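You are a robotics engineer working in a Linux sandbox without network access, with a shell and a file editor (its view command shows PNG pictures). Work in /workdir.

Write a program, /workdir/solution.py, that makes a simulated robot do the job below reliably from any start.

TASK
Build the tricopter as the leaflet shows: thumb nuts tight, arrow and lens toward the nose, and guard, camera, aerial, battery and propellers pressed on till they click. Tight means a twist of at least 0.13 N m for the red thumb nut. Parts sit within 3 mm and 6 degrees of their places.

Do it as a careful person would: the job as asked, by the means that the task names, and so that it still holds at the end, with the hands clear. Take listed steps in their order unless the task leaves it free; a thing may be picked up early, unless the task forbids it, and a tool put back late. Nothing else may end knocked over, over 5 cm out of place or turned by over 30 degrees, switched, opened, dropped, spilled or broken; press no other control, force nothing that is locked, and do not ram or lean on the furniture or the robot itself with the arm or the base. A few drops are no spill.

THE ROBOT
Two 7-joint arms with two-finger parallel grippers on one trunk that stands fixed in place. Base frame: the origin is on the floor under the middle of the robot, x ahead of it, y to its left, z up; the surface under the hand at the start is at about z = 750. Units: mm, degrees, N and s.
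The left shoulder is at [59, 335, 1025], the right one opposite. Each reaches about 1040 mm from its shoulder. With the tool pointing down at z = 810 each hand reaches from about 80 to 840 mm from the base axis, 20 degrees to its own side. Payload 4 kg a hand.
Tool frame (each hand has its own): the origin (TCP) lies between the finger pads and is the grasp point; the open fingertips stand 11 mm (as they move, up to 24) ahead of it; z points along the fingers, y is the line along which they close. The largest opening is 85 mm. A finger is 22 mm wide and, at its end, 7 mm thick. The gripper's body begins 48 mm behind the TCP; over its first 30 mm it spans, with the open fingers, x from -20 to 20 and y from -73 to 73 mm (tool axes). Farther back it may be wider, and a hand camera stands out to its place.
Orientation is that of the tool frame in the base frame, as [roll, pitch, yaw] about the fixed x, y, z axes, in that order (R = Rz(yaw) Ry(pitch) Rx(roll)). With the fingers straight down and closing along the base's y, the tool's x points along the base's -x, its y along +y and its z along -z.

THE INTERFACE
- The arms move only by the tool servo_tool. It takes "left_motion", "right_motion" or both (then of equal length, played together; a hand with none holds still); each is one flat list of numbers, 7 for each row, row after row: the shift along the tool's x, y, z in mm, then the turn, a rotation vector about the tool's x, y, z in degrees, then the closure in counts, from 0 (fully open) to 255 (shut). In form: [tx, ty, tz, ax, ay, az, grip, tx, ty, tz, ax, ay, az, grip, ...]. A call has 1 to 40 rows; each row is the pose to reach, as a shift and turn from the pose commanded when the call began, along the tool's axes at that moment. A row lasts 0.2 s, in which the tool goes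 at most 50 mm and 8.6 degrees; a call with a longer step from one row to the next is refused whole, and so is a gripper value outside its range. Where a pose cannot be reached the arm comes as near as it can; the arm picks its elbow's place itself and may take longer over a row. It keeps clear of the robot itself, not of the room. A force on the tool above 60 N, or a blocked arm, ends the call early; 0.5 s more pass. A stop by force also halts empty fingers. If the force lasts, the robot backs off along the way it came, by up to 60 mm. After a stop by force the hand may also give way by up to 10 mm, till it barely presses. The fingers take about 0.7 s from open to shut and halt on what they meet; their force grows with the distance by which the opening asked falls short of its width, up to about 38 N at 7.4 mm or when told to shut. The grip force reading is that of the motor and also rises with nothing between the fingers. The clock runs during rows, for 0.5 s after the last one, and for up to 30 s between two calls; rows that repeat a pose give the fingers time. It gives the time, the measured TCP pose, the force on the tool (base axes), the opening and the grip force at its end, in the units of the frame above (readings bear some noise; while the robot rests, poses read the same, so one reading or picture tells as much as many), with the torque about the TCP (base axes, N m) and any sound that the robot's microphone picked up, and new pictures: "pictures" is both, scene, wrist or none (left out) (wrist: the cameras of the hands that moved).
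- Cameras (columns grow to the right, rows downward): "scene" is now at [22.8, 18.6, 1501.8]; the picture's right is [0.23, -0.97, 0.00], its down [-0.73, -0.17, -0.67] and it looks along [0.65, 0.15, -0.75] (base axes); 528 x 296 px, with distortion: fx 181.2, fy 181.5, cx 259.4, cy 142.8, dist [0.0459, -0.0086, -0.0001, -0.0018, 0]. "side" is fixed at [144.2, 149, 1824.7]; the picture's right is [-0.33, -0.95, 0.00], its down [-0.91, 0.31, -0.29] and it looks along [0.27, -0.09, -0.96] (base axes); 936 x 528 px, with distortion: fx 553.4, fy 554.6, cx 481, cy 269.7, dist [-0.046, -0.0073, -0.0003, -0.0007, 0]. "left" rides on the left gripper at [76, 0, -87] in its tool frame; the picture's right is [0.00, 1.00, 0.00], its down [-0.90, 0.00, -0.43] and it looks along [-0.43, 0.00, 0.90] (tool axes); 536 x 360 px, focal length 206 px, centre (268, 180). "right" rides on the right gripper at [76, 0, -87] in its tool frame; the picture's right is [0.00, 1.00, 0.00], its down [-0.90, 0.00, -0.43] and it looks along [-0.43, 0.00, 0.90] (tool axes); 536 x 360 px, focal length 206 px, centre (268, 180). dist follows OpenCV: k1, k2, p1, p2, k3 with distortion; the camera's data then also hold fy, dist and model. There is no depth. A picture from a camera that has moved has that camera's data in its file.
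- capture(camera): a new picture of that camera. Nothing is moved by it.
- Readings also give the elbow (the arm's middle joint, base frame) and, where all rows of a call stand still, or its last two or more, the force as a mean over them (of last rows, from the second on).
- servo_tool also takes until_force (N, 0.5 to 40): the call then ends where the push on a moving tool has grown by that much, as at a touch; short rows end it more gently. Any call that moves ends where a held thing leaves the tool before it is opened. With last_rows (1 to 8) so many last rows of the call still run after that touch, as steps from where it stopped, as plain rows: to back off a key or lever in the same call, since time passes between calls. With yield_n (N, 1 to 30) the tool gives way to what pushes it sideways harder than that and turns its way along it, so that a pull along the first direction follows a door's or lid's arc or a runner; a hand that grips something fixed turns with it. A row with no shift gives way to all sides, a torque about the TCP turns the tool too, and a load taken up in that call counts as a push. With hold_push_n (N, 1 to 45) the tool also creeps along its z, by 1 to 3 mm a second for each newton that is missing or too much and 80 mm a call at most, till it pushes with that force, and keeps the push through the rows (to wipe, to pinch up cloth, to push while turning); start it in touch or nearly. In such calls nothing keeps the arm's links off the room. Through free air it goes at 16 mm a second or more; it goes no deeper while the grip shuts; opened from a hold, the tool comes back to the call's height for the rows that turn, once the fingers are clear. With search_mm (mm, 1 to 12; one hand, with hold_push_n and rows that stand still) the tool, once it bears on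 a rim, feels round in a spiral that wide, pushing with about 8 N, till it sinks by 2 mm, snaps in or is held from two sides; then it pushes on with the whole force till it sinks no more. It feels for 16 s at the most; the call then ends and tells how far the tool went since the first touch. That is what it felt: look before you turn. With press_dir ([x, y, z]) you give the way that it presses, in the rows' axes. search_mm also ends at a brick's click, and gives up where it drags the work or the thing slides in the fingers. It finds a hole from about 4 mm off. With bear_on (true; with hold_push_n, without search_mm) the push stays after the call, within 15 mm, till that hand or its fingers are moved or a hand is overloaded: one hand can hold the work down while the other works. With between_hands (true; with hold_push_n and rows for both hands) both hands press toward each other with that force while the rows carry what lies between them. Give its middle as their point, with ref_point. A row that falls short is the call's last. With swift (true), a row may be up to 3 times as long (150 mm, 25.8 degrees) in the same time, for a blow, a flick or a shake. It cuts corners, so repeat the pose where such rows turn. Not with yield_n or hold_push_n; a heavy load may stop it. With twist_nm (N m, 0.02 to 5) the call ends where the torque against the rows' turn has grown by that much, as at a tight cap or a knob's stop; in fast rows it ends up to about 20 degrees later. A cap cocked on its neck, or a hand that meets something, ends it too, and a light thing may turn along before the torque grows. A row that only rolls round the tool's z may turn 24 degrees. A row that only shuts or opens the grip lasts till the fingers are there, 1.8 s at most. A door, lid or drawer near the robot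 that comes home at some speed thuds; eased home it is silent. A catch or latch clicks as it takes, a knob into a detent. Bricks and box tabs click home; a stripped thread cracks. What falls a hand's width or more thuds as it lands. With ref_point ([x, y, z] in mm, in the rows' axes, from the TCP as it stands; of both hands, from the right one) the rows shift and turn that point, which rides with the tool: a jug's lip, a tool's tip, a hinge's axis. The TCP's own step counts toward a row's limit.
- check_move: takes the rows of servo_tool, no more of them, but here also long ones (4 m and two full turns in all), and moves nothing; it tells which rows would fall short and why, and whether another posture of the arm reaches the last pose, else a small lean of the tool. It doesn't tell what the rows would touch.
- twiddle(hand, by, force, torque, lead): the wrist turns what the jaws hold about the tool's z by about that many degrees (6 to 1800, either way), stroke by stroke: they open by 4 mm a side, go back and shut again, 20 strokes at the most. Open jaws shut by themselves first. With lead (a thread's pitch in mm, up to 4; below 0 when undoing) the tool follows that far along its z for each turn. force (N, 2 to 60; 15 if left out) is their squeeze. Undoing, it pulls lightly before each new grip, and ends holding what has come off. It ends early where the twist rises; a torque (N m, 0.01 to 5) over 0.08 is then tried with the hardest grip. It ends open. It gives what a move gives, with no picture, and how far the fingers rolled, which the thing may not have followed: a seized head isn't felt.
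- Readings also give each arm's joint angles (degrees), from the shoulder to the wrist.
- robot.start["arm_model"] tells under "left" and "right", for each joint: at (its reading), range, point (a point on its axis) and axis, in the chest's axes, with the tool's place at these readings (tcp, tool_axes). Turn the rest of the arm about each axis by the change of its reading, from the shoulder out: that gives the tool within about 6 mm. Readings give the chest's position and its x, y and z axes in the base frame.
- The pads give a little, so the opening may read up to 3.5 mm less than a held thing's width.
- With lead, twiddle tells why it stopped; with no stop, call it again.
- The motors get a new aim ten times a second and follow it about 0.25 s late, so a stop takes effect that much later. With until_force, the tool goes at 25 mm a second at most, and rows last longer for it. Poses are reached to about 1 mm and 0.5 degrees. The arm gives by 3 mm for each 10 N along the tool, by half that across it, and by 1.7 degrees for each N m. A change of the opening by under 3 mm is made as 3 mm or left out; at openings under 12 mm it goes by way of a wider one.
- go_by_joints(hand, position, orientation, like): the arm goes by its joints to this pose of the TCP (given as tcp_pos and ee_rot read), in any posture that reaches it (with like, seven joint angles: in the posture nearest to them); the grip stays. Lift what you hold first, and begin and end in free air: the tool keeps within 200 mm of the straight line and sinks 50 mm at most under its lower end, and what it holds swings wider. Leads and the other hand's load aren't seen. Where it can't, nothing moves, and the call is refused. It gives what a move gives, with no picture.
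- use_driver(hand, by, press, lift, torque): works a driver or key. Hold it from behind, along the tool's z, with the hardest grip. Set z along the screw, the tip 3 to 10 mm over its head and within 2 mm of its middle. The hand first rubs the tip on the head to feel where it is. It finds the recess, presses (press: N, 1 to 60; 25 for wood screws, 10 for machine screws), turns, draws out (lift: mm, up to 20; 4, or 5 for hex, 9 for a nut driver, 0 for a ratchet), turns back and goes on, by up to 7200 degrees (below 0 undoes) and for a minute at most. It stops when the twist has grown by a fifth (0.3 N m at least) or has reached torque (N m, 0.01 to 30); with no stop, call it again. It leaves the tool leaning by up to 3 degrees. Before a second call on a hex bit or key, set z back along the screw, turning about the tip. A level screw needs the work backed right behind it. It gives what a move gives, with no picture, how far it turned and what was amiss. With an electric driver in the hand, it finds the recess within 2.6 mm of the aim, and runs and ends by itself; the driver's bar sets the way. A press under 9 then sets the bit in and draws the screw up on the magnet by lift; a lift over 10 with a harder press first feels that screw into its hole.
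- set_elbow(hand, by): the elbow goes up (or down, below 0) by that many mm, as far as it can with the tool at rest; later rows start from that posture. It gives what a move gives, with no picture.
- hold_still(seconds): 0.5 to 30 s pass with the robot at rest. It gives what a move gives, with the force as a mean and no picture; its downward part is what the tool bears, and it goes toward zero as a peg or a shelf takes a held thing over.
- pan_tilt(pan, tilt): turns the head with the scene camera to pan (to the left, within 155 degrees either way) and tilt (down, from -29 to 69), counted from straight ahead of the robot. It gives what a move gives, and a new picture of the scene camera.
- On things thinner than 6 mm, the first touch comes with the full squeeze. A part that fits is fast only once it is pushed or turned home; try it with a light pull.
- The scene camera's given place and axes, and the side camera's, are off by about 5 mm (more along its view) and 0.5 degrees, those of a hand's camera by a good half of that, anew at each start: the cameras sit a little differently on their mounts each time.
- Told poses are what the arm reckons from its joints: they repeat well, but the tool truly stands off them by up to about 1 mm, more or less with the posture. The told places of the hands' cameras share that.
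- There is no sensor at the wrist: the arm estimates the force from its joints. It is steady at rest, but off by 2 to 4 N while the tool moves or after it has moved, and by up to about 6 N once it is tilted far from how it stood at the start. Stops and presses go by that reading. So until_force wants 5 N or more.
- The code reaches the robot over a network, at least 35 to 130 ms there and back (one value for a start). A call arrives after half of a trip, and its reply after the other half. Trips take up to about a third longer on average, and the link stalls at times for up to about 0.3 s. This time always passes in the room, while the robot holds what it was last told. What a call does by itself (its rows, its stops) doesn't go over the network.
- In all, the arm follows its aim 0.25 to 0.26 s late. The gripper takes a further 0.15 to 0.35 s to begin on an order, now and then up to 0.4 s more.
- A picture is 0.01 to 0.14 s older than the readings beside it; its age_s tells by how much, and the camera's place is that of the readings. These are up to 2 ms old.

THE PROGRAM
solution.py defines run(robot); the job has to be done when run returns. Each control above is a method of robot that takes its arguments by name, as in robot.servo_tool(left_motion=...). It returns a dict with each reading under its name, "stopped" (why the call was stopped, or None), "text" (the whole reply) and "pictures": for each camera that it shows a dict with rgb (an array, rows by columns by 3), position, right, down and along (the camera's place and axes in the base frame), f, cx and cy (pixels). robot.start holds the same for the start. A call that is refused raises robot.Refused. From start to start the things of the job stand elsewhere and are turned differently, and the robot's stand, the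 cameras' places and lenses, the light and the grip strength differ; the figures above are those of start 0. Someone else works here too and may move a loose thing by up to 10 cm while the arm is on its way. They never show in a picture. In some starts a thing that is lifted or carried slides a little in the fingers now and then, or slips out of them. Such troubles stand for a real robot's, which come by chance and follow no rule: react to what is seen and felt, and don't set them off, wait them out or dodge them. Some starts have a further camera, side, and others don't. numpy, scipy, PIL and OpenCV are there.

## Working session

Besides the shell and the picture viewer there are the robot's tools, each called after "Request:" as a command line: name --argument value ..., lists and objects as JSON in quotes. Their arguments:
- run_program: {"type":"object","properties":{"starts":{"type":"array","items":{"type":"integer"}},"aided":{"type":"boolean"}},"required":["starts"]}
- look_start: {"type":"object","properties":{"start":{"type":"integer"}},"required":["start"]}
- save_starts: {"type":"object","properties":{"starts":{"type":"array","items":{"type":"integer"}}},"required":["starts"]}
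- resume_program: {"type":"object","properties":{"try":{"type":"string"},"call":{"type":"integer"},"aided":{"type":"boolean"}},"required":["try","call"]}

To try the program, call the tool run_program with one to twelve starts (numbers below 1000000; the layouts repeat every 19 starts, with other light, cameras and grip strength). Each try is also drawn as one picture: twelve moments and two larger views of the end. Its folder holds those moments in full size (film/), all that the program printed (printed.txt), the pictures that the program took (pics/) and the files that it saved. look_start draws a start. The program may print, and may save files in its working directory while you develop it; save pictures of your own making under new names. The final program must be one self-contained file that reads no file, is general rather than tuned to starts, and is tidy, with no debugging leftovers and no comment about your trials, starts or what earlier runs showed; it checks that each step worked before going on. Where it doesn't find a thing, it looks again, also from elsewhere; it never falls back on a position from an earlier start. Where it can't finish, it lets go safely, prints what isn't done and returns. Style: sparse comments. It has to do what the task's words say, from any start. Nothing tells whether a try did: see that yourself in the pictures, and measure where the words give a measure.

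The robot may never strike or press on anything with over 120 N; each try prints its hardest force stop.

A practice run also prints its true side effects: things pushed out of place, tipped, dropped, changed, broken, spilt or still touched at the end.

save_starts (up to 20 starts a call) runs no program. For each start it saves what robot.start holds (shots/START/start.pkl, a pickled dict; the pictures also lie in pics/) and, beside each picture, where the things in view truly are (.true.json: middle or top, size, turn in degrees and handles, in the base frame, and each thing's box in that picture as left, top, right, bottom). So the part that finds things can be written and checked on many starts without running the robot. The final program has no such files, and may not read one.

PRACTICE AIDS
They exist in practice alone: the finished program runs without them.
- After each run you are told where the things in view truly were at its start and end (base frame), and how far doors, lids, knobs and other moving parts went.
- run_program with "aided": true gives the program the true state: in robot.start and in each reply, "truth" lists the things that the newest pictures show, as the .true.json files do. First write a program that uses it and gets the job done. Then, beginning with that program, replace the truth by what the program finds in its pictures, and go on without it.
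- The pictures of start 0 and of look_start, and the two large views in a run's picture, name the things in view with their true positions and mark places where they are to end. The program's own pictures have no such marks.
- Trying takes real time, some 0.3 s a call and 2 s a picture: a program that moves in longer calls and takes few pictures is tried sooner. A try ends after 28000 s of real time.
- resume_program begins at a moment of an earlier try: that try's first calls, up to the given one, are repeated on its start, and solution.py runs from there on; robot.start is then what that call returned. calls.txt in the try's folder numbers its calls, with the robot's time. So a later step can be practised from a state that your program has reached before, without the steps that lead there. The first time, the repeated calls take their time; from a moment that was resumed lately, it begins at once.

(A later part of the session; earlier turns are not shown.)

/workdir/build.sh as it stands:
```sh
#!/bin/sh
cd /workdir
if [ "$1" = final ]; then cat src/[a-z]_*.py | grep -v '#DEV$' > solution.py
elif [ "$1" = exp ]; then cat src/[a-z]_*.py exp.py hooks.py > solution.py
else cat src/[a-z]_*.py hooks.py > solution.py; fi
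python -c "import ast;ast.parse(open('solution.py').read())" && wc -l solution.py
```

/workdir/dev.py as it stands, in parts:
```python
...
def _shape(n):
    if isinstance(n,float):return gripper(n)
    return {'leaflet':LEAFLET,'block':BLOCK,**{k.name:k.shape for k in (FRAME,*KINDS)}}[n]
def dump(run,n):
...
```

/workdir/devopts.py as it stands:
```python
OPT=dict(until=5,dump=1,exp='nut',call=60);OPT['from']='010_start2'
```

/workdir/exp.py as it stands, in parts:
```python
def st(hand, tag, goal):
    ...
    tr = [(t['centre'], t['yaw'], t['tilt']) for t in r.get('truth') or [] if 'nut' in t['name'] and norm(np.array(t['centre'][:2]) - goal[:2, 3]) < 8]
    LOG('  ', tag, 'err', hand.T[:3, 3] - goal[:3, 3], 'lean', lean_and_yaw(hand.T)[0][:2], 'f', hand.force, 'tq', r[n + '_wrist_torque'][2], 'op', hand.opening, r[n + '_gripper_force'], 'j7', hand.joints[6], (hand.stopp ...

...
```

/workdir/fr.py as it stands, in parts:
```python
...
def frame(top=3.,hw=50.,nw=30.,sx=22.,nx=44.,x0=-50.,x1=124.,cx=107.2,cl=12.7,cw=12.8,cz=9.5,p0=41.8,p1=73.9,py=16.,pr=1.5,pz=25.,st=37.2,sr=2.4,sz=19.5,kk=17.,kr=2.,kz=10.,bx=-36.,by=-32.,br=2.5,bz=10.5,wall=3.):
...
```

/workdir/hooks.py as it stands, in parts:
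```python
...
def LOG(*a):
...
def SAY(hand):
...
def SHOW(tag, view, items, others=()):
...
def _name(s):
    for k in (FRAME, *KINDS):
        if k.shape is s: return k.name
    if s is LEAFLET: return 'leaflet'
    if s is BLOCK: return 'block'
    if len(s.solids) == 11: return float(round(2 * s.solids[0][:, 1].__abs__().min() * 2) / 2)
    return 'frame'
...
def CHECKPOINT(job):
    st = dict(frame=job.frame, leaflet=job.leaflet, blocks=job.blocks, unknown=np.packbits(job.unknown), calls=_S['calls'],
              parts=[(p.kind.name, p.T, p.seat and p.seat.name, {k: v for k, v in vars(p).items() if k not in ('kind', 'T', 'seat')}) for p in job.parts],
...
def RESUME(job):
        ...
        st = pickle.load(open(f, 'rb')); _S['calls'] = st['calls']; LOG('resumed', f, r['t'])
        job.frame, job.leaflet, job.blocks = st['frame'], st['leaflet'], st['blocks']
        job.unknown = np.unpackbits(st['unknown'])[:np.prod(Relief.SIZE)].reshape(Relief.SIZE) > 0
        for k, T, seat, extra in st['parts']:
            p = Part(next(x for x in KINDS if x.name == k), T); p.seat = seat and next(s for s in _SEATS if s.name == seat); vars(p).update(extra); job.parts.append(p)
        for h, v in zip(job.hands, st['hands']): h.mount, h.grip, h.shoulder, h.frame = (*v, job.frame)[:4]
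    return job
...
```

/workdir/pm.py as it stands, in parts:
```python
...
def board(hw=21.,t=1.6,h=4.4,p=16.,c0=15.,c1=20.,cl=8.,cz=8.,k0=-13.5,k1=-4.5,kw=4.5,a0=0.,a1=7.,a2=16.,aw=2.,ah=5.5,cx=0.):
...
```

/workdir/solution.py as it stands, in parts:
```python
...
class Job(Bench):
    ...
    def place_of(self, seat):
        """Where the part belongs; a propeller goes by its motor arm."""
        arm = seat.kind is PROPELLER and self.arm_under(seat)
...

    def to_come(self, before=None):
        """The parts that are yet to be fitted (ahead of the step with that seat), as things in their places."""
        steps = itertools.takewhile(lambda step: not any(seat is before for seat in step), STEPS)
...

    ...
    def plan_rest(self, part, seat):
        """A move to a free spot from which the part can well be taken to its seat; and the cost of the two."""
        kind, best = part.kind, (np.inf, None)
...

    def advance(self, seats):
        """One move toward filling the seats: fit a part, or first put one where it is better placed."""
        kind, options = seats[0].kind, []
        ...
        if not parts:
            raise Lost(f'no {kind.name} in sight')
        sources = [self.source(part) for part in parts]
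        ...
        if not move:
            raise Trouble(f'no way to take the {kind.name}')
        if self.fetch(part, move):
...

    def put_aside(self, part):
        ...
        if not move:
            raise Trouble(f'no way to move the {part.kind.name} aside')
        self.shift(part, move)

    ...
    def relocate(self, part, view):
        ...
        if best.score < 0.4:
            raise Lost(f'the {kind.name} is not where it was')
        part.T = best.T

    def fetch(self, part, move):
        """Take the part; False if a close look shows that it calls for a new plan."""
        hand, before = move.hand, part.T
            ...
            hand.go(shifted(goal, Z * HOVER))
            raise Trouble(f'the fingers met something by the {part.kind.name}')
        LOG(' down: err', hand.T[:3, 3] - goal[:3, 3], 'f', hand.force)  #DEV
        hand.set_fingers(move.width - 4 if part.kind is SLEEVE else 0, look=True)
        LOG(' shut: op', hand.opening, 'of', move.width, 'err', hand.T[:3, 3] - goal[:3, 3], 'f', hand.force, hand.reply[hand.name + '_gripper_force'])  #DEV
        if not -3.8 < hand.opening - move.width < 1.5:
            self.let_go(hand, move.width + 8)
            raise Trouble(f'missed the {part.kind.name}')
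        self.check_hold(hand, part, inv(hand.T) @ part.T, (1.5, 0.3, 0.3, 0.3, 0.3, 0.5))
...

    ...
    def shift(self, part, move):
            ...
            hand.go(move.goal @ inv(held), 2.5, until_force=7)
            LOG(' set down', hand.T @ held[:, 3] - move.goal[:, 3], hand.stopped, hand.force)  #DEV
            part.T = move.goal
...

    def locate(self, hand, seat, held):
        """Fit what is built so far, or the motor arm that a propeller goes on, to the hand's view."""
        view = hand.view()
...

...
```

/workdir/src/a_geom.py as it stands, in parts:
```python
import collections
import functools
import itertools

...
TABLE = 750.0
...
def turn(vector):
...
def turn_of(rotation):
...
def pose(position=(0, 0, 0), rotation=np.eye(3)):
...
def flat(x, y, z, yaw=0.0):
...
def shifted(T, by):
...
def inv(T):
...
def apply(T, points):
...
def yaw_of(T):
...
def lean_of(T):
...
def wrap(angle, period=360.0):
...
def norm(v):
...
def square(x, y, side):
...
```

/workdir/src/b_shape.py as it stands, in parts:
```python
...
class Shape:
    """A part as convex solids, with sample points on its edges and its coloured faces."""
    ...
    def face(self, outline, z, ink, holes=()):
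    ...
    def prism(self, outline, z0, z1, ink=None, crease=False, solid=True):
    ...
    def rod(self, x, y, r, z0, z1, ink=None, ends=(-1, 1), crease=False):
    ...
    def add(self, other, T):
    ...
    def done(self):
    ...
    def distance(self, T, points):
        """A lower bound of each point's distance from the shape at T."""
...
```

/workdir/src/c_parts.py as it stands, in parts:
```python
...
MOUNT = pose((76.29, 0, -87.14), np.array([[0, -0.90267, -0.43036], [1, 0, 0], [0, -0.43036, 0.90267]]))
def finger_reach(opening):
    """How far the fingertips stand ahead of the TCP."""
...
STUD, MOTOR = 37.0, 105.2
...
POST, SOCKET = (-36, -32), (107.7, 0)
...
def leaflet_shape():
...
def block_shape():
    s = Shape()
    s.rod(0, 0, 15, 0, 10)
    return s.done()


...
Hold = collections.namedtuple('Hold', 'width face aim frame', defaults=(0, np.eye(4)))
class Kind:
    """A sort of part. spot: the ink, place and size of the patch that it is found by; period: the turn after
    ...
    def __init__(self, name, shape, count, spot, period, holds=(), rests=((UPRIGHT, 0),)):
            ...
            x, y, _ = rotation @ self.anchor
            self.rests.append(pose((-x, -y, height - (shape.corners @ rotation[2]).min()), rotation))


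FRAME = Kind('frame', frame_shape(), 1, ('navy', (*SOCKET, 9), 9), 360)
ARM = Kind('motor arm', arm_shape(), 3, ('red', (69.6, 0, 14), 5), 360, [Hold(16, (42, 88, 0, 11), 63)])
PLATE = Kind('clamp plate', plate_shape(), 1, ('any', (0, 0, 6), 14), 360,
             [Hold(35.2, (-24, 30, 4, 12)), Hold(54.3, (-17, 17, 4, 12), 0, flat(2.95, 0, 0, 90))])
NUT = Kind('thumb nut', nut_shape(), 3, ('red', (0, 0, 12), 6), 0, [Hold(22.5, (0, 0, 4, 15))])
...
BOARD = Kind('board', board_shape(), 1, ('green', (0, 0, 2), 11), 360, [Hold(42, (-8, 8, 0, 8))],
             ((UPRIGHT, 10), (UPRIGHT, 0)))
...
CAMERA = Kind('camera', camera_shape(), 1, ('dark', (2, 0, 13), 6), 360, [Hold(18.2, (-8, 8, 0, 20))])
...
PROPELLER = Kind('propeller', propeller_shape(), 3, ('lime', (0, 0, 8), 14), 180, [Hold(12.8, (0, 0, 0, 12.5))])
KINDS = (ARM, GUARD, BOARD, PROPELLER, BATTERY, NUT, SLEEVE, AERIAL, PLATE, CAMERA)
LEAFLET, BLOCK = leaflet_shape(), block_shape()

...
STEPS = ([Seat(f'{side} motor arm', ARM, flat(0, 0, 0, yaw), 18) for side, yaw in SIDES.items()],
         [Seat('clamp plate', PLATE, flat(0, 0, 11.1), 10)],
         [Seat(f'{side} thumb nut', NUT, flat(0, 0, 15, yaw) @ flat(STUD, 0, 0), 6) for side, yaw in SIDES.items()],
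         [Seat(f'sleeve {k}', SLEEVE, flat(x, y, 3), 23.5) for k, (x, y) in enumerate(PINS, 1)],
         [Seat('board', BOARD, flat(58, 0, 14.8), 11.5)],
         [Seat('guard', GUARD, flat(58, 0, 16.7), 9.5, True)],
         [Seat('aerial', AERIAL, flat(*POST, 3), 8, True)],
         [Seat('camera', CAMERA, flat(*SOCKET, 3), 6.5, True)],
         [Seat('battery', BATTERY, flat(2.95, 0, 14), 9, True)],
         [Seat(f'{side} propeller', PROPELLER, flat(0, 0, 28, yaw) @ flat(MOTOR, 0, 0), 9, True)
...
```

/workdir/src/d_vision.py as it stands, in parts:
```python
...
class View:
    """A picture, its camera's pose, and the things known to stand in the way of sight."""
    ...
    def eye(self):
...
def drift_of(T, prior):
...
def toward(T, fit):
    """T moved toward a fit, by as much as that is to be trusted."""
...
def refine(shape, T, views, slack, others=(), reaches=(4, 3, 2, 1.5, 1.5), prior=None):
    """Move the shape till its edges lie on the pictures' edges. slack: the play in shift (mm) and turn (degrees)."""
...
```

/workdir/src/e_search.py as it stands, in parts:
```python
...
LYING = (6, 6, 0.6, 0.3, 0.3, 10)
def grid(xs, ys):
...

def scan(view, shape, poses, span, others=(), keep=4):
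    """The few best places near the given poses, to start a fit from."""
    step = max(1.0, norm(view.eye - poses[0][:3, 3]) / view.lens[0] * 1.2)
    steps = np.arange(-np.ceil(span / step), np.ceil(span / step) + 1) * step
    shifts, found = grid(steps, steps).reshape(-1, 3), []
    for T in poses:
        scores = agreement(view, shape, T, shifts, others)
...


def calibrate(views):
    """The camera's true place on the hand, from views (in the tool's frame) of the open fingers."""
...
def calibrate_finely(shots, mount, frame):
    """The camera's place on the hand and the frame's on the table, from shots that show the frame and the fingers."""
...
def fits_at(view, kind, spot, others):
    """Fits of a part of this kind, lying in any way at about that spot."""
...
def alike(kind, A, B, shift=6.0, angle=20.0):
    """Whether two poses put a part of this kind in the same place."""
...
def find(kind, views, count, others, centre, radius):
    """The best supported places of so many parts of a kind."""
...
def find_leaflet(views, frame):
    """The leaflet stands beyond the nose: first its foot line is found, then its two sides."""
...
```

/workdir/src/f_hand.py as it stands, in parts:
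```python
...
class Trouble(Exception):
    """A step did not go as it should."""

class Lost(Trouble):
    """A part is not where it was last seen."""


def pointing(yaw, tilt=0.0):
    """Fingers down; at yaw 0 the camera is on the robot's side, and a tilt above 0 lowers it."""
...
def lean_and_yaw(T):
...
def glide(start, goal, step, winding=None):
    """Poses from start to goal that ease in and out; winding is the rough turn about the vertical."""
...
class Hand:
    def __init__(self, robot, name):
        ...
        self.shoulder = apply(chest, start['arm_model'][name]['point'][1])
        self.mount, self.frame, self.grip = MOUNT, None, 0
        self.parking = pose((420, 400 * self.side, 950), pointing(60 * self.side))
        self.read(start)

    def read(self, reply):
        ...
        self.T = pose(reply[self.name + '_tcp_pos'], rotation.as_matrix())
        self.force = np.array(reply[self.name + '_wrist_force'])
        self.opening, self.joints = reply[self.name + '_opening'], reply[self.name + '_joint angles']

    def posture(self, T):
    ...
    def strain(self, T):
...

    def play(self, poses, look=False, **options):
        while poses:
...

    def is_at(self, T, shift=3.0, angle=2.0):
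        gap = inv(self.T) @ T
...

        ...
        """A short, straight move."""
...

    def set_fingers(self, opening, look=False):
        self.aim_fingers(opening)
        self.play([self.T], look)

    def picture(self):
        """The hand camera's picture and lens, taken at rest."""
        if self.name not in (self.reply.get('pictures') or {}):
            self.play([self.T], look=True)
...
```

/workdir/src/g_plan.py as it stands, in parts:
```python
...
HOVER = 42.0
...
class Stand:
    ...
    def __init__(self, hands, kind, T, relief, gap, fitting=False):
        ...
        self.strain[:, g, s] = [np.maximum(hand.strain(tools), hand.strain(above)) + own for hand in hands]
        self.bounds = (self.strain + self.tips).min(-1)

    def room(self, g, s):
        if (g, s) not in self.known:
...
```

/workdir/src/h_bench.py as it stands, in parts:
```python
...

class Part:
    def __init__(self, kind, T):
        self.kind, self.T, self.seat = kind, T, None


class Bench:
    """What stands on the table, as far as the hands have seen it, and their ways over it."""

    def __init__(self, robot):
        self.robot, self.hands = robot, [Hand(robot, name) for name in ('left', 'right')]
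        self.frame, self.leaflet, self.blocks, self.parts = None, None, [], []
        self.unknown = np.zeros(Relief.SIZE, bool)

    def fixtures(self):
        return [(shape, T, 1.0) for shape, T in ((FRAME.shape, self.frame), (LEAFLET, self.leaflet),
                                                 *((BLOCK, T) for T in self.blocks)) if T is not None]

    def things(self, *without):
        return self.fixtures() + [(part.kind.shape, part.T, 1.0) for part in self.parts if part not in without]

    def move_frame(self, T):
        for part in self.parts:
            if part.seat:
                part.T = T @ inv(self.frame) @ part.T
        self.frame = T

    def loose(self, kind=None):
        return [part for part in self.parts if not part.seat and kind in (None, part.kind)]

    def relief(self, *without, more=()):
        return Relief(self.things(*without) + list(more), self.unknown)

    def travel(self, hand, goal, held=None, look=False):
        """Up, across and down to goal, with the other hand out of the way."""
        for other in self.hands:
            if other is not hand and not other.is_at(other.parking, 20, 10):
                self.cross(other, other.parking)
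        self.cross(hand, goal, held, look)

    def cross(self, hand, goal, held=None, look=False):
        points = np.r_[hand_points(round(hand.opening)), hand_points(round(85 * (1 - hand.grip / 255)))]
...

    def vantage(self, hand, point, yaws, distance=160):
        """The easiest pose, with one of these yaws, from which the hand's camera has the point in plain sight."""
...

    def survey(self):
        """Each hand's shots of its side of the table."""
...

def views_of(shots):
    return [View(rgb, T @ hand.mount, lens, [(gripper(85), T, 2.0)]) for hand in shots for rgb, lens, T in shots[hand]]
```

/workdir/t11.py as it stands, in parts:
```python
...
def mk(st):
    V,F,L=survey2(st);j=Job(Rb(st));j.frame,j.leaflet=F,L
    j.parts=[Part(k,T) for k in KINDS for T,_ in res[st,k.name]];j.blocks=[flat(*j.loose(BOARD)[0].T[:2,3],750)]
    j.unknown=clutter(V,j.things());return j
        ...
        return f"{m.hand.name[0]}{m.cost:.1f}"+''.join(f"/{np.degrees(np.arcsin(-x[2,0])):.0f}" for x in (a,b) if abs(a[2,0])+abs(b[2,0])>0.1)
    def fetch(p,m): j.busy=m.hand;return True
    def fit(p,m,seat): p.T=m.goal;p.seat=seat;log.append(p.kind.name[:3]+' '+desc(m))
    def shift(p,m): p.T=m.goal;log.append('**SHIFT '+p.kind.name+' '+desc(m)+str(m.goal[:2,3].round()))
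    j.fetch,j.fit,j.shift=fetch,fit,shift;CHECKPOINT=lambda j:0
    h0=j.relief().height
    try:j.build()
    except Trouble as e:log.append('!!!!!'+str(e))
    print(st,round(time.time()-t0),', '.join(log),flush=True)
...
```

```bash
cd /workdir && cp -r src src_v1 && python - <<'E'
import re
def sub(f,a,b,n=1):
    s=open(f).read(); assert a in s,(f,a); open(f,'w').write(s.replace(a,b) if n==0 else s.replace(a,b,n))
P='src/c_parts.py'
sub(P,"""    s.rod(0, 0, 15, 0, 10)
    return s.done()""","""    s.prism(square(0, 0, 28), 0, 10, 'any', crease=True)
    s.face(square(0, 0, 26), 10, 'brass')
    return s.done()""")
sub(P,"LEAFLET, BLOCK = leaflet_shape(), block_shape()","""BLOCK = Kind('block under the board', block_shape(), 1, ('brass', (0, 0, 10), 9), 360,
             [Hold(28, (-14, 14, 0, 10), 0, flat(0, 0, 0, yaw)) for yaw in (0, 90)])
LEAFLET = leaflet_shape()""")
sub(P,"flat(0, 0, 11.1), 10)","flat(0, 0, 11.5), 10)")
sub(P,"NUT, flat(0, 0, 15, yaw) @ flat(STUD, 0, 0), 6)","NUT, flat(0, 0, 15.6, yaw) @ flat(STUD, 0, 0), 5)")
sub(P,"flat(x, y, 3), 23.5)","flat(x, y, 3.5), 23)")
sub(P,"flat(58, 0, 14.8), 11.5)","flat(58, 0, 15.6), 11)")
sub(P,"flat(58, 0, 16.7), 9.5, True)","flat(58, 0, 17.5), 9, True)")
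sub(P,"flat(*POST, 3), 8, True)","flat(*POST, 3.5), 8, True)")
sub(P,"flat(*SOCKET, 3), 6.5, True)","flat(*SOCKET, 3.5), 6.5, True)")
sub(P,"flat(2.95, 0, 14), 9, True)","flat(2.95, 0, 15.4), 9, True)")

E_='src/e_search.py'
sub(E_,'''def scan(view, shape, poses, span, others=(), keep=4):
    """The few best places near the given poses, to start a fit from."""
    step = max(1.0, norm(view.eye - poses[0][:3, 3]) / view.lens[0] * 1.2)
    steps = np.arange(-np.ceil(span / step), np.ceil(span / step) + 1) * step
    shifts, found = grid(steps, steps).reshape(-1, 3), []
''','''def scan(view, shape, poses, span, others=(), axes=(X, Y), keep=4):
    """The few best places near the given poses, to start a fit from."""
    step = max(1.0, norm(view.eye - poses[0][:3, 3]) / view.lens[0] * 1.2)
    steps = np.arange(-np.ceil(span / step), np.ceil(span / step) + 1) * step
    shifts, found = np.array(list(itertools.product(steps, repeat=len(axes)))) @ np.array(axes), []
''')

F='src/f_hand.py'
sub(F,'''class Lost(Trouble):
    """A part is not where it was last seen."""
''','''class Slid(Trouble):
    """A part has moved in the fingers."""


class Lost(Trouble):
    """A part is not where it was last seen."""

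    def __init__(self, text, part):
        super().__init__(text)
        self.part = part
''')
sub(F,"self.mount, self.frame, self.grip = MOUNT, None, 0\n","self.mount, self.frame, self.grip = MOUNT, None, 0\n        self.load, self.held, self.clicked = None, None, False\n")
sub(F,'''        self.force = np.array(reply[self.name + '_wrist_force'])
        self.opening, self.joints = reply[self.name + '_opening'], reply[self.name + '_joint angles']
''','''        self.force, self.twist = np.array(reply[self.name + '_wrist_force']), reply[self.name + '_wrist_torque'][2]
        self.opening, self.joints = reply[self.name + '_opening'], reply[self.name + '_joint angles']
        self.clicked |= any(sound in str(reply.get('heard')) for sound in ('snap', 'click'))
        if self.load:
            self.load.T = self.T @ self.held
''')
s=open(F).read()
a=s.index("    def play(self"); b=s.index("    def is_at")
s=s[:a]+'''    def send(self, rows, look=False, **options):
        motion = {self.name + '_motion': [float(value) for row in rows for value in (*row, self.grip)]}
        try:
            self.read(self.robot.servo_tool(**motion, pictures='wrist' if look else 'none', **options))
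        except self.robot.Refused as refusal:
            raise Trouble(f'the {self.name} hand refused a move ({refusal})')
        return not self.stopped

    def play(self, poses, look=False, **options):
        """Go through the poses; False if the hand is stopped or falls far short."""
        while poses:
            if not self.is_at(poses[0], 60, 12):
                return False
            if not self.is_at(poses[0], 45, 8):
                poses = glide(self.T, poses[0], 40) + poses[1:]
            gaps = [inv(self.T) @ T for T in poses[:40]]
            gaps = list(itertools.takewhile(lambda gap: norm(turn_of(gap)) < 170, gaps))
            poses = poses[len(gaps):]
            if not self.send([(*gap[:3, 3], *turn_of(gap)) for gap in gaps], look and not poses, **options):
                return False
        return True

    def roll(self, angle, step, advance=0.0):
        """Turn about the fingers' own axis."""
        shares = np.linspace(0, 1, int(np.ceil(abs(angle) / step)) + 1)[1:]
        return self.send([(0, 0, advance * share, 0, 0, angle * share) for share in (*shares, 1)])

'''+s[b:]
s=s.replace('''    def set_fingers(self, opening, look=False):
        self.aim_fingers(opening)
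        self.play([self.T], look)
''','''    def set_fingers(self, opening, look=False):
        self.aim_fingers(opening)
        self.play([self.T], look)

    def has(self, width):
        return -3.8 < self.opening - width < 1.5
''')
open(F,'w').write(s)

H='src/h_bench.py'
s=open(H).read()
a=s.index("class Part:"); b=s.index("    def vantage")
s=s[:a]+'''class Part:
    def __init__(self, kind, T):
        self.kind, self.T, self.seat, self.examined = kind, T, None, False


class Bench:
    """What stands on the table, as far as the hands have seen it, and their ways over it."""

    def __init__(self, robot):
        self.robot, self.hands = robot, [Hand(robot, name) for name in ('left', 'right')]
        self.frame, self.leaflet, self.parts, self.surveys = None, None, [], 0
        self.unknown = np.zeros(Relief.SIZE, bool)

    def things(self, *without):
        fixed = [] if self.frame is None else [(FRAME.shape, self.frame, 1.0), (LEAFLET, self.leaflet, 1.0)]
        return fixed + [(part.kind.shape, part.T, 1.0) for part in self.parts if part not in without]

    def move_frame(self, T):
        for part in self.parts:
            if part.seat:
                part.T = T @ inv(self.frame) @ part.T
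        self.frame = T

    def loose(self, kind=None):
        return [part for part in self.parts if not part.seat and kind in (None, part.kind)]

    def relief(self, *without, more=()):
        return Relief(self.things(*without) + list(more), self.unknown)

    def travel(self, hand, goal, look=False):
        """Up, across and down to goal, with the other hand out of the way."""
        for other in self.hands:
            if other is not hand and not other.is_at(other.parking, 20, 10):
                self.cross(other, other.parking)
        self.cross(hand, goal, look)

    def cross(self, hand, goal, look=False):
        part, opening = hand.load, hand.opening
        points = np.r_[hand_points(round(opening)), hand_points(round(85 * (1 - hand.grip / 255)))]
        if part:
            points = np.r_[points, apply(hand.held, part_points(part.kind))]
        poses = route(hand, goal, points, self.relief(part), 25 if part else 40)
        arrived = hand.play(poses + [goal] * (1 + 3 * look), look)
        if part and not hand.has(opening):
            raise Lost(f'the {part.kind.name} slipped', part)
        if not arrived or not hand.is_at(goal, 6, 4):
            raise Trouble(f'the {hand.name} hand fell short on its way ({hand.stopped})')

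    def shoot(self, hand, T):
        hand.aim_fingers(85)
        self.travel(hand, T, look=True)
        return *hand.picture(), hand.T

'''+s[b:]
a=s.index("    def survey(self)"); b=s.index("def views_of")
s=s[:a]+'''    def shots_around(self, hand, point):
        """Close shots of a point from up to three sides, one by one."""
        for yaw in (90, 0, -90):
            cost, T = self.vantage(hand, point, np.array([0, -20, 20]) + yaw * hand.side)
            if np.isfinite(cost):
                yield self.shoot(hand, T)

    def views_around(self, point):
        hand = min(self.hands, key=lambda hand: norm(point[:2] - hand.shoulder[:2] * [1, 0.3]))
        return (hand.view() for _ in self.shots_around(hand, point))

    def survey(self):
        """Each hand's shots of its side of the table; later surveys add shots from other places."""
        places = [(590, y, 90) for y in (76, 226, 376)]
        if self.surveys:
            places += [(x, 120 + 180 * (self.surveys % 2), 0) for x in (400, 550, 700)]
        self.surveys += 1
        return {hand: [self.shoot(hand, pose((x, y * hand.side, 923), pointing(yaw * hand.side))) for x, y, yaw in places]
                for hand in self.hands}

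    def set_up(self, shots):
        """Calibrate the hands' cameras, and find the frame and the leaflet."""
        for hand, own in shots.items():
            pictures = [self.robot.start['pictures'][hand.name]['rgb']] + [rgb for rgb, _, _ in own]
            hand.mount = inv(calibrate([View(rgb, MOUNT, own[0][1]) for rgb in pictures]).T) @ MOUNT
            LOG('rough', drift_of(hand.mount, MOUNT))  #DEV
        views = views_of(shots)
        fits = find(FRAME, views[::3] if self.surveys == 1 else views, 1, [], np.array([650, 0, TABLE]), 250)
        if not fits or fits[0].score < 0.4:
            raise Trouble('the frame was not found')
        self.frame, self.leaflet = fits[0].T, find_leaflet(views, fits[0].T).T
        for hand in self.hands:
            hand.frame = self.frame
        for hand in self.hands[::-1]:
            close = list(self.shots_around(hand, apply(self.frame, (30, 0, 3))))
            hand.mount, hand.frame = calibrate_finely(close, hand.mount, self.frame)
            self.frame = hand.frame

    def take_stock(self):
        shots = self.survey()
        if self.frame is None:
            self.set_up(shots)
        views, middle, blocks = views_of(shots), np.array([600, 0, TABLE]), self.loose(BLOCK)
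        self.parts = [part for part in self.parts if part.seat]
        for kind in KINDS:
            count = kind.count - sum(part.kind is kind for part in self.parts)
            if count:
                fits = find(kind, views, count, self.things(), middle, 560)
                LOG('stock', kind.name, [(round(f.score, 2), *f.T[:3, 3].round(), round(yaw_of(f.T))) for f in fits])  #DEV
                self.parts += [Part(kind, fit.T) for fit in fits]
            if kind is BOARD:
                raised = [board.T for board in self.loose(BOARD) if board.T[2, 3] > TABLE + 5 and lean_of(board.T) < 9]
                self.parts += blocks or [Part(BLOCK, flat(*T[:2, 3], TABLE, yaw_of(T))) for T in raised]
        self.unknown = clutter(views, self.things())

    def around(self, part):
        """All things but the part and what it stands on."""
        return self.things(part, *(self.loose(BLOCK) if part.kind is BOARD else ()))

    def examine(self, part):
        """Look for the part from several sides, near where it was last seen; whether it was found."""
        spot = np.r_[apply(part.T, part.kind.anchor)[:2], TABLE + 5]
        views = list(self.views_around(spot))
        fits = find(part.kind, views, 1, self.around(part), spot, 130)
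        LOG('examine', part.kind.name, [(round(f.score, 2), f.T[:3, 3] - part.T[:3, 3], round(wrap(yaw_of(f.T) - yaw_of(part.T))), round(lean_of(f.T))) for f in fits])  #DEV
        for view in views:  #DEV
            SHOW('examine', view, [(part.kind.shape, fits[0].T if fits else part.T)], self.around(part))  #DEV
        part.examined = bool(fits) and fits[0].score > 0.35
        if part.examined:
            part.T = fits[0].T
        return part.examined

    def relocate(self, part, view):
        """Find the part again in a close view."""
        kind, others = part.kind, self.around(part)
        spot = apply(part.T, kind.anchor)
        near = refine(kind.shape, part.T, [view], LYING, others)
        fits = [near]
        if near.score < 0.7:
            fits += fits_at(view, kind, spot, others)
        if max(fit.score for fit in fits) < 0.65:
            fits += find(kind, [view], 1, others, spot, 130)
        best = max(fits, key=lambda fit: fit.score + (0.2 if part.examined else 0.08) * (fit is near))
        LOG('relocate', kind.name, [round(f.score, 2) for f in fits], round(best.edges, 2), 'moved', best.T[:3, 3] - part.T[:3, 3], round(wrap(yaw_of(best.T) - yaw_of(part.T)), 1), 'z', round(best.T[2, 3], 2))  #DEV
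        SHOW('pick', view, [(kind.shape, best.T)], others)  #DEV
        stayed = alike(kind, part.T, best.T, 4, 8)
        if best.score < (0.25 if stayed else 0.45):
            raise Lost(f'the {kind.name} is not where it was', part)
        part.T, part.examined = best.T, part.examined and stayed
        return stayed


'''+s[b:]
open(H,'w').write(s)
E
cat > src/i_job.py <<'E'


# ---------------------------------------------------------------- handling

AS_TAKEN, FIRM, FREE = (1.5, 0.3, 0.3, 0.3, 0.3, 0.5), (0.4, 0.3, 0.5, 0.3, 0.4, 0.5), (2, 0.5, 5, 2, 10, 2)
PITCH, THREAD = 0.8, 2150  # of the studs: mm a turn, and degrees from the tip to the plate


class Handling(Bench):
    """Taking parts, setting them down and putting them on the frame."""

    def filled(self, seat):
        return next((part for part in self.parts if part.seat is seat), None)

    def arm_under(self, seat):
        return self.filled(min(STEPS[0], key=lambda other: abs(wrap(yaw_of(other.T) - yaw_of(seat.T)))))

    def place_of(self, seat):
        """Where the part belongs; a propeller goes by its motor arm."""
        arm = seat.kind is PROPELLER and self.arm_under(seat)
        return arm.T @ inv(arm.seat.T) @ seat.T if arm else self.frame @ seat.T

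    def to_come(self, before=None):
        """The parts that are yet to be fitted (ahead of the step with that seat), as things in their places."""
        steps = itertools.takewhile(lambda step: not any(seat is before for seat in step), STEPS)
        return [(seat.kind.shape, self.place_of(seat), 1.0) for step in steps for seat in step if not self.filled(seat)]

    def fetch(self, part, move):
        """Take the part; False if a close look shows that it calls for a new plan."""
        hand, before = move.hand, part.T
        LOG('fetch', part.kind.name, hand.name, 'cost', round(move.cost, 1), 'tip', apply(move.grasp, [0, 0, finger_reach(move.width)]), 'at', part.T[:3, 3])  #DEV
        hand.aim_fingers(move.width + 8)
        self.travel(hand, shifted(move.start @ move.grasp, Z * HOVER), look=True)
        if not self.relocate(part, hand.view()):
            return False
        part.T = part.T @ inv(before) @ move.start
        goal = part.T @ move.grasp
        if not (hand.go(shifted(goal, Z * (HOVER - 8)), 8, rest=0) and hand.go(goal, 5, until_force=9)):
            hand.go(shifted(goal, Z * HOVER))
            raise Trouble(f'the fingers met something by the {part.kind.name}')
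        hand.set_fingers(0, look=True)
        LOG(' shut: op', hand.opening, 'of', move.width, 'err', hand.T[:3, 3] - goal[:3, 3], 'f', hand.force, hand.reply[hand.name + '_gripper_force'])  #DEV
        if not hand.has(move.width):
            self.let_go(hand, move.width + 8)
            raise Lost(f'missed the {part.kind.name}', part)
        view = hand.view(np.eye(4))
        held = inv(hand.T) @ part.T
        fit = refine(part.kind.shape, held, [view], AS_TAKEN)
        LOG(' taken', round(fit.edges, 2), round(fit.colour, 2), fit.count, drift_of(fit.T, held))  #DEV
        SHOW('taken', view, [(part.kind.shape, fit.T)])  #DEV
        hand.load, hand.held = part, toward(held, fit)
        return True

    def check_hold(self, hand):
        """See that the part still sits in the fingers as it did."""
        shape, view = hand.load.kind.shape, hand.view(np.eye(4))
        pad = pose(Z * (finger_reach(hand.opening) - 4))
        tipped = [pad @ pose(rotation=turn(Y * pitch)) @ inv(pad) @ hand.held for pitch in range(-40, 41, 4)]
        firm = refine(shape, hand.held, [view], FIRM)
        starts = [hand.held, *scan(view, shape, tipped, 14, axes=[Z])]
        free = max((refine(shape, T, [view], FREE) for T in starts), key=lambda fit: fit.edges)
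        LOG(' hold', round(firm.edges, 2), firm.count, drift_of(firm.T, hand.held), 'free', round(free.edges, 2), drift_of(free.T, hand.held), 'op', hand.opening)  #DEV
        slid = free.edges > max(firm.edges + 0.12, 0.5) and free.count > 0.7 * firm.count
        SHOW('hold', view, [(shape, (free if slid else firm).T)])  #DEV
        before, hand.held = hand.held, free.T if slid else toward(hand.held, firm)
        hand.load.T = hand.T @ hand.held
        if slid and not alike(hand.load.kind, before, hand.held, 1.5, 3):
            raise Slid(f'the {hand.load.kind.name} slid in the fingers')

    def let_go(self, hand, opening):
        hand.load = None
        hand.set_fingers(opening)
        hand.rise(HOVER, 8, look=True)

    def set_down(self, hand, T):
        """Carry the held part to a free place, and leave it there."""
        part = hand.load
        self.travel(hand, shifted(T @ inv(hand.held), Z * 20), look=True)
        with contextlib.suppress(Slid):
            self.check_hold(hand)
        hand.go(shifted(T @ inv(hand.held), Z * 20), 4)
        hand.go(shifted(T @ inv(hand.held), -Z), 2.5, until_force=7)
        LOG(' set down', part.T[:3, 3] - T[:3, 3], hand.stopped, hand.force)  #DEV
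        if part.T[2, 3] > T[2, 3] + 9:
            self.unknown |= norm(grid(*map(np.arange, Relief.SIZE))[..., :2] + Relief.CORNER - T[:2, 3]) < 50
            raise Trouble(f'something lies where the {part.kind.name} was to go')
        self.let_go(hand, hand.opening + 8)
        part.T = T
        self.relocate(part, hand.view())

    def put_down(self, hand):
        """Set the held part down as it best goes from the way it is held."""
        part, options = hand.load, []
        kind, relief = part.kind, self.relief(part, more=self.to_come())
        rest = max(kind.table_rests, key=lambda rest: rest[2, :3] @ part.T[2, :3])
        level = flat(0, 0, TABLE, yaw_of(part.T @ inv(rest))) @ rest
        points = np.r_[hand_points(round(hand.opening)), hand_points(round(hand.opening) + 8)]
        for spot, yaw in itertools.product(free_spots(relief, self.unknown, kind, part.T[:3, 3]), range(0, 360, 45)):
            T = flat(0, 0, 0, yaw) @ level
            T = shifted(T, (spot - apply(T, kind.shape.centre)) * (X + Y))
            tool = T @ inv(hand.held)
            cost = hand.strain(tool) + min(9, relief.cost(apply(shifted(tool, 3 * Z), points)))
            options.append((cost + abs(wrap(yaw)) / 300 + norm(spot - part.T[:3, 3]) / 300, T))
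        self.set_down(hand, min(options, key=lambda option: option[0])[1])

    def locate(self, hand, seat):
        """Fit what is built so far, or the motor arm that a propeller goes on, to the hand's view."""
        view = hand.view()
        if seat.kind is PROPELLER:
            arm = self.arm_under(seat)
            fit = refine(ARM.shape, arm.T, [view], (1, 1, 0.5, 0.2, 0.2, 1), self.things(arm))
            LOG(' arm', round(fit.edges, 2), fit.count, drift_of(fit.T, arm.T), fit.spread)  #DEV
            SHOW('arm', view, [(ARM.shape, fit.T), (seat.kind.shape, hand.load.T)], self.things(arm, hand.load))  #DEV
            arm.T = toward(arm.T, fit)
            return
        built, firm = Shape(), [part for part in self.parts if part.seat and part.kind not in (ARM, PROPELLER)]
        built.add(FRAME.shape, np.eye(4))
        for part in firm:
            built.add(part.kind.shape, inv(self.frame) @ part.T)
        fit = refine(built.done(), self.frame, [view], (1, 1, 0.5, 0.2, 0.2, 0.7), self.things(*firm)[1:],
                     (3, 2, 1.5, 1.5), flat(*self.frame[:2, 3], TABLE, yaw_of(self.frame)))
        LOG(' frame', round(fit.edges, 2), fit.count, drift_of(fit.T, self.frame), fit.spread[[0, 1, 2, 5]])  #DEV
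        SHOW('frame', view, [(built, fit.T), (seat.kind.shape, hand.load.T)], self.things(hand.load, *firm)[1:])  #DEV
        T = toward(self.frame, fit)
        hand.frame = flat(*T[:3, 3], yaw_of(T))
        self.move_frame(hand.frame)

    def line_up(self, hand, seat, spin):
        """Bring the held part right over its seat; gives the tool's pose with the part home."""
        for _ in range(3):
            self.check_hold(hand)
            self.locate(hand, seat)
            home = self.place_of(seat) @ spin @ inv(hand.held)
            over = shifted(home, Z * (seat.entry + 12))
            LOG(' off', over[:3, 3] - hand.T[:3, 3], turn_of(over @ inv(hand.T)))  #DEV
            if hand.is_at(over, 1.0, 1.0):
                break
            hand.go(over, 3, rest=2, look=True)
        return home

    def insert(self, hand, seat, home):
        """Lower the held part over its pins, feeling for them if need be; whether it went on."""
        allowed = 7.5 if seat.kind is NUT else 3.5 if seat.click else 2.5
        hand.go(shifted(home, Z * (seat.entry + 4)), 4)
        hand.go(shifted(home, Z * -1.5), 1.5, until_force=7)
        LOG(' insert', seat.name, 'err', hand.T[:3, 3] - home[:3, 3], hand.force, (hand.stopped or '')[:60], SAY(hand))  #DEV
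        if allowed < hand.T[2, 3] - home[2, 3] < seat.entry + 4:
            hand.play([hand.T] * 8, hold_push_n=8, search_mm=3, press_dir=(-hand.T[2, :3]).tolist())
            LOG(' search', 'err', hand.T[:3, 3] - home[:3, 3], hand.force, (hand.stopped or '')[:90], SAY(hand))  #DEV
            if hand.T[2, 3] - home[2, 3] > allowed:
                hand.go(shifted(hand.T, Z * (home[2, 3] - 1.5 - hand.T[2, 3])), 1.5, until_force=7)
                LOG(' on', 'err', hand.T[:3, 3] - home[:3, 3], hand.force, (hand.stopped or '')[:60], SAY(hand))  #DEV
        return hand.T[2, 3] - home[2, 3] <= allowed

    def press(self, hand, force):
        """Push straight down till it clicks, with that force at most."""
        for push in (force / 2, force):
            if not hand.clicked:
                start = hand.T
                hand.rise(-3 - 0.35 * push, 1, until_force=push)
                LOG(' press', push, 'went', hand.T[:3, 3] - start[:3, 3], hand.force, (hand.stopped or '')[:60], SAY(hand), hand.clicked)  #DEV

    def press_on_top(self, hand, part):
        """Press a part home with the shut fingertips."""
        top = apply(part.T, Z * part.kind.shape.corners[:, 2].max())
        tips = pose(top + Z * (finger_reach(0) + 2), pointing(lean_and_yaw(hand.T)[1]))
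        hand.aim_fingers(0)
        self.travel(hand, shifted(tips, Z * 15))
        hand.go(shifted(tips, Z * -4), 2, until_force=7)
        self.press(hand, 38)
        hand.rise(HOVER, 8, look=True)

    def screw_down(self, hand, home):
        """Turn the held nut, stroke by stroke, till it has twice held against the hardest grip."""
        width, yaw = hand.opening, lean_and_yaw(hand.T)[1] + 30
        centre, height = (home @ hand.held)[:2, 3], hand.T[2, 3] - home[2, 3]
        nut, hand.load, turned, firm = hand.load, None, 0, 0
        for sweep in [150] + [180] * 21:
            turned += sweep
            advance = np.clip(height, 0, PITCH * sweep / 360)
            hand.roll(sweep, 20 if turned < THREAD else 7, advance)
            twist, slipped = hand.twist, not hand.has(width)
            LOG('  stroke', turned, 'err', hand.T[:3, 3] - home[:3, 3], 'f', hand.force, 'op', hand.opening, 'j7', hand.joints[6], hand.stopped, SAY(hand))  #DEV
            hand.set_fingers(width + 8)
            LOG('   twist', round(twist - hand.twist, 2))  #DEV
            firm += turned > THREAD - 200 and (slipped or twist - hand.twist > 0.15)
            if firm == 2:
                return
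            height -= advance
            hand.roll(-180, 20)
            hand.go(pose((*centre, home[2, 3] + height), pointing(yaw)), 3, rest=0)
            hand.set_fingers(0)
            if not hand.has(width):
                break
        self.let_go(hand, width + 8)
        raise Lost('a thumb nut did not take', nut)

    def sits_well(self, hand, part):
        """Whether the hand's view, or else one from another side, shows the part in its seat."""
        for view in itertools.chain([hand.view()], self.views_around(apply(part.T, part.kind.anchor))):
            fit = refine(part.kind.shape, part.T, [view], (1, 1, 2, 2, 2, 2), self.things(part))
            LOG(' seated', round(fit.edges, 2), round(fit.colour, 2), fit.count, drift_of(fit.T, part.T), fit.spread[:3])  #DEV
            SHOW('seated', view, [(part.kind.shape, fit.T)], self.things(part))  #DEV
            if fit.edges > 0.45 and fit.count > 20 and alike(part.kind, part.T, fit.T, 2.8, 4):
                return True
        return False

    def fit(self, hand, move, seat):
        """Put the held part on its seat and make it fast."""
        part, spin = hand.load, flat(0, 0, 0, yaw_of(inv(self.place_of(seat)) @ move.goal))
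        self.move_frame(hand.frame)
        self.travel(hand, shifted(self.place_of(seat) @ spin @ inv(hand.held), Z * (seat.entry + 12)), look=True)
        hand.clicked = False
        for _ in range(3):
            home = self.line_up(hand, seat, spin)
            went_on = self.insert(hand, seat, home)
            if not hand.has(move.width):
                raise Lost(f'the {seat.name} slipped', part)
            if went_on or hand.clicked:
                break
            hand.go(shifted(hand.T, Z * (home[2, 3] + seat.entry + 12 - hand.T[2, 3])), 4, rest=2, look=True)
        else:
            raise Trouble(f'the {seat.name} does not go on')
        if seat.kind is NUT:
            self.screw_down(hand, home)
        elif seat.click:
            self.press(hand, 26)
        LOG(' done', seat.name, 'err', hand.T[:3, 3] - home[:3, 3], 'clicked', hand.clicked)  #DEV
        self.let_go(hand, move.width + 5)
        part.T, part.seat = self.place_of(seat) @ spin, seat
        there = self.sits_well(hand, part)
        if seat.click and there and not hand.clicked:
            self.press_on_top(hand, part)
        if not (hand.clicked if seat.click else there or seat.kind is NUT):
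            part.seat = None
            raise Lost(f'the {seat.name} is not home', part)


# ---------------------------------------------------------------- the job

class Job(Handling):
    def source(self, part):
        return Stand(self.hands, part.kind, part.T, self.relief(part), 4)

    def target(self, seat, *without):
        relief = self.relief(*without, more=self.to_come(seat))
        return Stand(self.hands, seat.kind, self.place_of(seat), relief, 2.5, fitting=True)

    def plan(self, source, target, limit=12.0):
        return best_move(self.hands, source, target, [0.3 * hand.is_at(hand.parking, 20, 10) for hand in self.hands],
                         limit)

    def in_the_way(self, seat):
        """Loose things that lie where this part is to go, or so near that they could not be taken later."""
        points = apply(self.place_of(seat), part_points(seat.kind))
        points[:, 2] = np.minimum(points[:, 2], TABLE + 6)
        gaps = {part: part.kind.shape.distance(shifted(part.T, Z * (TABLE - part.T[2, 3]) * (part.kind is BOARD)),
                                               points).min() for part in self.loose()}
        return [part for part in sorted(gaps, key=lambda part: (part.kind is BLOCK, gaps[part]))
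                if gaps[part] < (9 if seat.kind is ARM else 2)]

    def plan_rest(self, part, seat):
        """A move to a free spot from which the part can well be taken to its seat; and the cost of the two."""
        kind, best = part.kind, (np.inf, None)
        source, target = self.source(part), self.target(seat, *self.loose())
        relief = self.relief(part, more=self.to_come())
        fair = 1.5 + 0.5 * source.least + target.least
        for spot, rest in itertools.product(free_spots(relief, self.unknown, kind, part.T[:3, 3]), kind.table_rests):
            for yaw in range(0, kind.period or 1 if rest[2, 2] > 0.9 else 360, 45):
                T = flat(0, 0, TABLE, yaw_of(part.T) + yaw) @ rest
                middle = Stand(self.hands, kind, shifted(T, (spot - apply(T, kind.shape.centre)) * (X + Y)), relief, 4)
                second = best_move(self.hands, middle, target, (0, 0), min(12, best[0]))
                first = second and self.plan(source, middle, min(12, 2 * (best[0] - second.cost)))
                if first:
                    best = 0.5 * first.cost + second.cost, first
                if best[0] < fair:
                    return best
        return best

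    def plan_nudge(self, block):
        """The shortest move that takes the block clear; it is not turned."""
        relief, source = self.relief(block, more=self.to_come()), self.source(block)
        for reach, angle in itertools.product(range(10, 41, 5), range(0, 360, 20)):
            T = shifted(block.T, reach * turn(Z * angle) @ X)
            if relief.cost(apply(shifted(T, Z * 3), part_points(BLOCK))) == 0:
                move = self.plan(source, Stand(self.hands, BLOCK, T, self.relief(block), 4))
                if move:
                    return move
        return None

    def shift(self, part, move):
        if self.fetch(part, move):
            self.set_down(move.hand, move.goal)

    def put_aside(self, part):
        if part.kind is BLOCK:
            move = self.plan_nudge(part)
        else:
            seats = [seat for step in STEPS for seat in step if seat.kind is part.kind and not self.filled(seat)]
            _, move = self.plan_rest(part, seats[0])
        if not move:
            raise Trouble(f'no way to move the {part.kind.name} aside')
        self.shift(part, move)

    def advance(self, seats):
        """One move toward filling the seats: fit a part, or first put one where it is better placed."""
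        kind, options = seats[0].kind, []
        parts = self.loose(kind)
        if not parts:
            raise Trouble(f'no {kind.name} in sight')
        if kind in (PLATE, BOARD, CAMERA) and not (parts[0].examined or self.examine(parts[0])):
            raise Trouble(f'the {kind.name} is not where it was')
        sources = [self.source(part) for part in parts]
        for seat in seats:
            blocking = self.in_the_way(seat)
            target = self.target(seat, *blocking)
            for part, source in zip(parts, sources):
                move, others = self.plan(source, target), [other for other in blocking if other is not part]
                options.append(((move.cost if move else 12) + 3 * len(others), move, part, seat, others, target))
        _, move, part, seat, others, target = min(options, key=lambda option: option[0])
        if others:
            return self.put_aside(others[0])
        if not move or move.cost > target.least + 3:
            cost, aside = self.plan_rest(part, seat)
            if aside and (not move or cost + 1.5 < move.cost):
                return self.shift(part, aside)
        if not move:
            raise Trouble(f'no way to take the {kind.name}')
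        if self.fetch(part, move):
            self.fit(move.hand, move, seat)

    def free_hands(self):
        for hand in self.hands:
            if hand.load and hand.opening > 1.5:
                self.put_down(hand)
            hand.load = None

    def recover(self, trouble):
        self.free_hands()
        if not (isinstance(trouble, Slid) or isinstance(trouble, Lost) and self.examine(trouble.part)):
            self.take_stock()

    def build(self):
        trouble = None if self.parts else Trouble('nothing has been looked at')
        for step in STEPS:
            for _ in range(10 + 6 * len(step)):
                seats = [seat for seat in step if not self.filled(seat)]
                if not seats:
                    break
                try:
                    if trouble:
                        self.recover(trouble)
                    CHECKPOINT(self)  #DEV
                    trouble = None
                    self.advance(seats)
                except Trouble as new:
                    trouble = new
                    print(trouble)
                    LOG('TROUBLE', type(trouble).__name__, trouble)  #DEV
            if not all(map(self.filled, step)):
                return

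    def withdraw(self):
        """Let go of whatever is held, and take the hands clear."""
        for _ in range(3):
            with contextlib.suppress(Trouble):
                self.free_hands()
                for hand in self.hands:
                    self.cross(hand, hand.parking)
                return


def run(robot):
    job = Job(robot)
    job = RESUME(job)  #DEV
    try:
        job.build()
    finally:
        job.withdraw()
        missing = [seat.name for step in STEPS for seat in step if not job.filled(seat)]
        print('not done: ' + ', '.join(missing) if missing else 'the tricopter is built')
E
python - <<'E'
def sub(f,a,b,n=1):
    s=open(f).read(); assert a in s,(f,a); open(f,'w').write(s.replace(a,b) if n==0 else s.replace(a,b,n))
sub('src/a_geom.py','import collections\n','import collections\nimport contextlib\n')
sub('src/g_plan.py',"        self.bounds = (self.strain + self.tips).min(-1)\n","        self.bounds = (self.strain + self.tips).min(-1)\n        self.least = (self.bounds + self.grasps.costs).min()\n")
sub('src/c_parts.py',"rotation))\n\n\nFRAME","rotation))\n        self.table_rests = [rest for rest, (_, height) in zip(self.rests, rests) if not height]\n\n\nFRAME")
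H='hooks.py'
sub(H,"for k in (FRAME, *KINDS):","for k in (FRAME, BLOCK, *KINDS):")
sub(H,"    if s is BLOCK: return 'block'\n","")
sub(H,"blocks=job.blocks, ","surveys=job.surveys, ")
sub(H,"job.frame, job.leaflet, job.blocks = st['frame'], st['leaflet'], st['blocks']","job.frame, job.leaflet, job.surveys = st['frame'], st['leaflet'], st.get('surveys', 1)\n        job.parts += [Part(BLOCK, T) for T in st.get('blocks', [])]")
sub(H,"next(x for x in KINDS if x.name == k)","next(x for x in (BLOCK, *KINDS) if x.name == k)")
sub(H,"vars(p).update(extra); job.parts.append(p)","vars(p).update(extra); job.parts.append(p)\n            if 'blocks' in st and p.seat: p.T[2, 3] = job.frame[2, 3] + p.seat.T[2, 3]")
sub('dev.py',"'block':BLOCK,**{k.name:k.shape for k in (FRAME,*KINDS)}","'block':BLOCK.shape,**{k.name:k.shape for k in (FRAME,BLOCK,*KINDS)}")
sub('t11.py',"j.blocks=[flat(*j.loose(BOARD)[0].T[:2,3],750)]","B=j.loose(BOARD)[0].T;j.parts.append(Part(BLOCK,flat(*B[:2,3],750,yaw_of(B))));j.examine=lambda p:True")
sub('t11.py',"def fetch(p,m): j.busy=m.hand;return True","def fetch(p,m):\n        m.hand.load=p\n        for h in j.hands:h.T=h.parking\n        m.hand.T=np.eye(4);return True")
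sub('t11.py',"def fit(p,m,seat): p.T","def fit(h,m,seat): p=h.load;h.load=None;p.T")
E
python t11.py 7 2; echo "OPT=dict(until=99,dump=1,call=164);OPT['from']='010_start2'" > devopts.py; ./build.sh
```

```text
7 15 mot l1.2, **SHIFT aerial l4.3/45/-45[ 630. -130.], mot r2.4, **SHIFT board r1.3[ 490. -120.], **SHIFT block under the board r0.9[588. -48.], mot l2.8/-15/-15, cla l2.1, thu l1.5, thu l1.5, thu l1.9, sle l1.5, sle r1.5, sle r1.8/-15/-15, sle l2.5/-15/-15, boa l1.7, gua l3.2, aer r0.5, cam r1.2/-15/-15, bat r2.1, pro r0.9, pro r0.9, pro r3.0/15/15
no way to take the propeller
the right hand fell short on its way (None)
the right hand fell short on its way (None)
the right hand fell short on its way (None)
the right hand fell short on its way (None)
the right hand fell short on its way (None)
the right hand fell short on its way (None)
the right hand fell short on its way (None)
the right hand fell short on its way (None)
the right hand fell short on its way (None)
the right hand fell short on its way (None)
the right hand fell short on its way (None)
the right hand fell short on its way (None)
the right hand fell short on its way (None)
the right hand fell short on its way (None)
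the right hand fell short on its way (None)
the right hand fell short on its way (None)
the right hand fell short on its way (None)
the right hand fell short on its way (None)
the right hand fell short on its way (None)
the right hand fell short on its way (None)
the right hand fell short on its way (None)
the right hand fell short on its way (None)
the right hand fell short on its way (None)
the right hand fell short on its way (None)
the right hand fell short on its way (None)
the right hand fell short on its way (None)
2 24 mot l1.2, mot r1.6, mot l2.2, cla l1.2, thu l1.5, thu l1.5, thu l2.9, sle l0.8, sle l1.0, sle r1.6, sle r2.1/-15/-15, boa r1.6/-15/-15, gua r3.1, **SHIFT aerial l4.6/-45/45[ 410. -100.], aer r0.3, **SHIFT camera r2.4/-15/-15[ 481. -135.], cam l0.4, bat r2.4, pro r1.0
1887 solution.py
```

```bash
cd /workdir && python - <<'E'
def sub(f,a,b,n=1):
    s=open(f).read(); assert a in s,(f,a); open(f,'w').write(s.replace(a,b) if n==0 else s.replace(a,b,n))
J='src/i_job.py'
sub(J,'''    def in_the_way(self, seat):''','''    def hemmed_in(self, part):
        """Whether the finished tricopter would leave the fingers too little room to take the part."""
        stand = Stand(self.hands, part.kind, part.T, self.relief(*self.loose(), more=self.to_come()), 4)
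        return part.kind is not BLOCK and not best_move(self.hands, stand, stand, (0, 0), 6)

    def in_the_way(self, seat):''')
sub(J,'''        return [part for part in sorted(gaps, key=lambda part: (part.kind is BLOCK, gaps[part]))
                if gaps[part] < (9 if seat.kind is ARM else 2)]''','''        return [part for part in sorted(gaps, key=lambda part: (part.kind is BLOCK, gaps[part]))
                if gaps[part] < 4 or seat.kind is ARM and gaps[part] < 35 and self.hemmed_in(part)]''')
sub('t11.py',"    try:j.build()","    def rec(t):raise SystemError(str(t))\n    j.recover=rec\n    try:j.build()")
sub('t11.py',"except Trouble as e","except SystemError as e")
E
./build.sh; (python t11.py 0 1 2 3 4 5 6 7 8 > /tmp/p1.txt 2>&1 &) ; (python t11.py 9 10 11 12 13 14 15 16 17 18 > /tmp/p2.txt 2>&1 &)
```

```text
1892 solution.py
```

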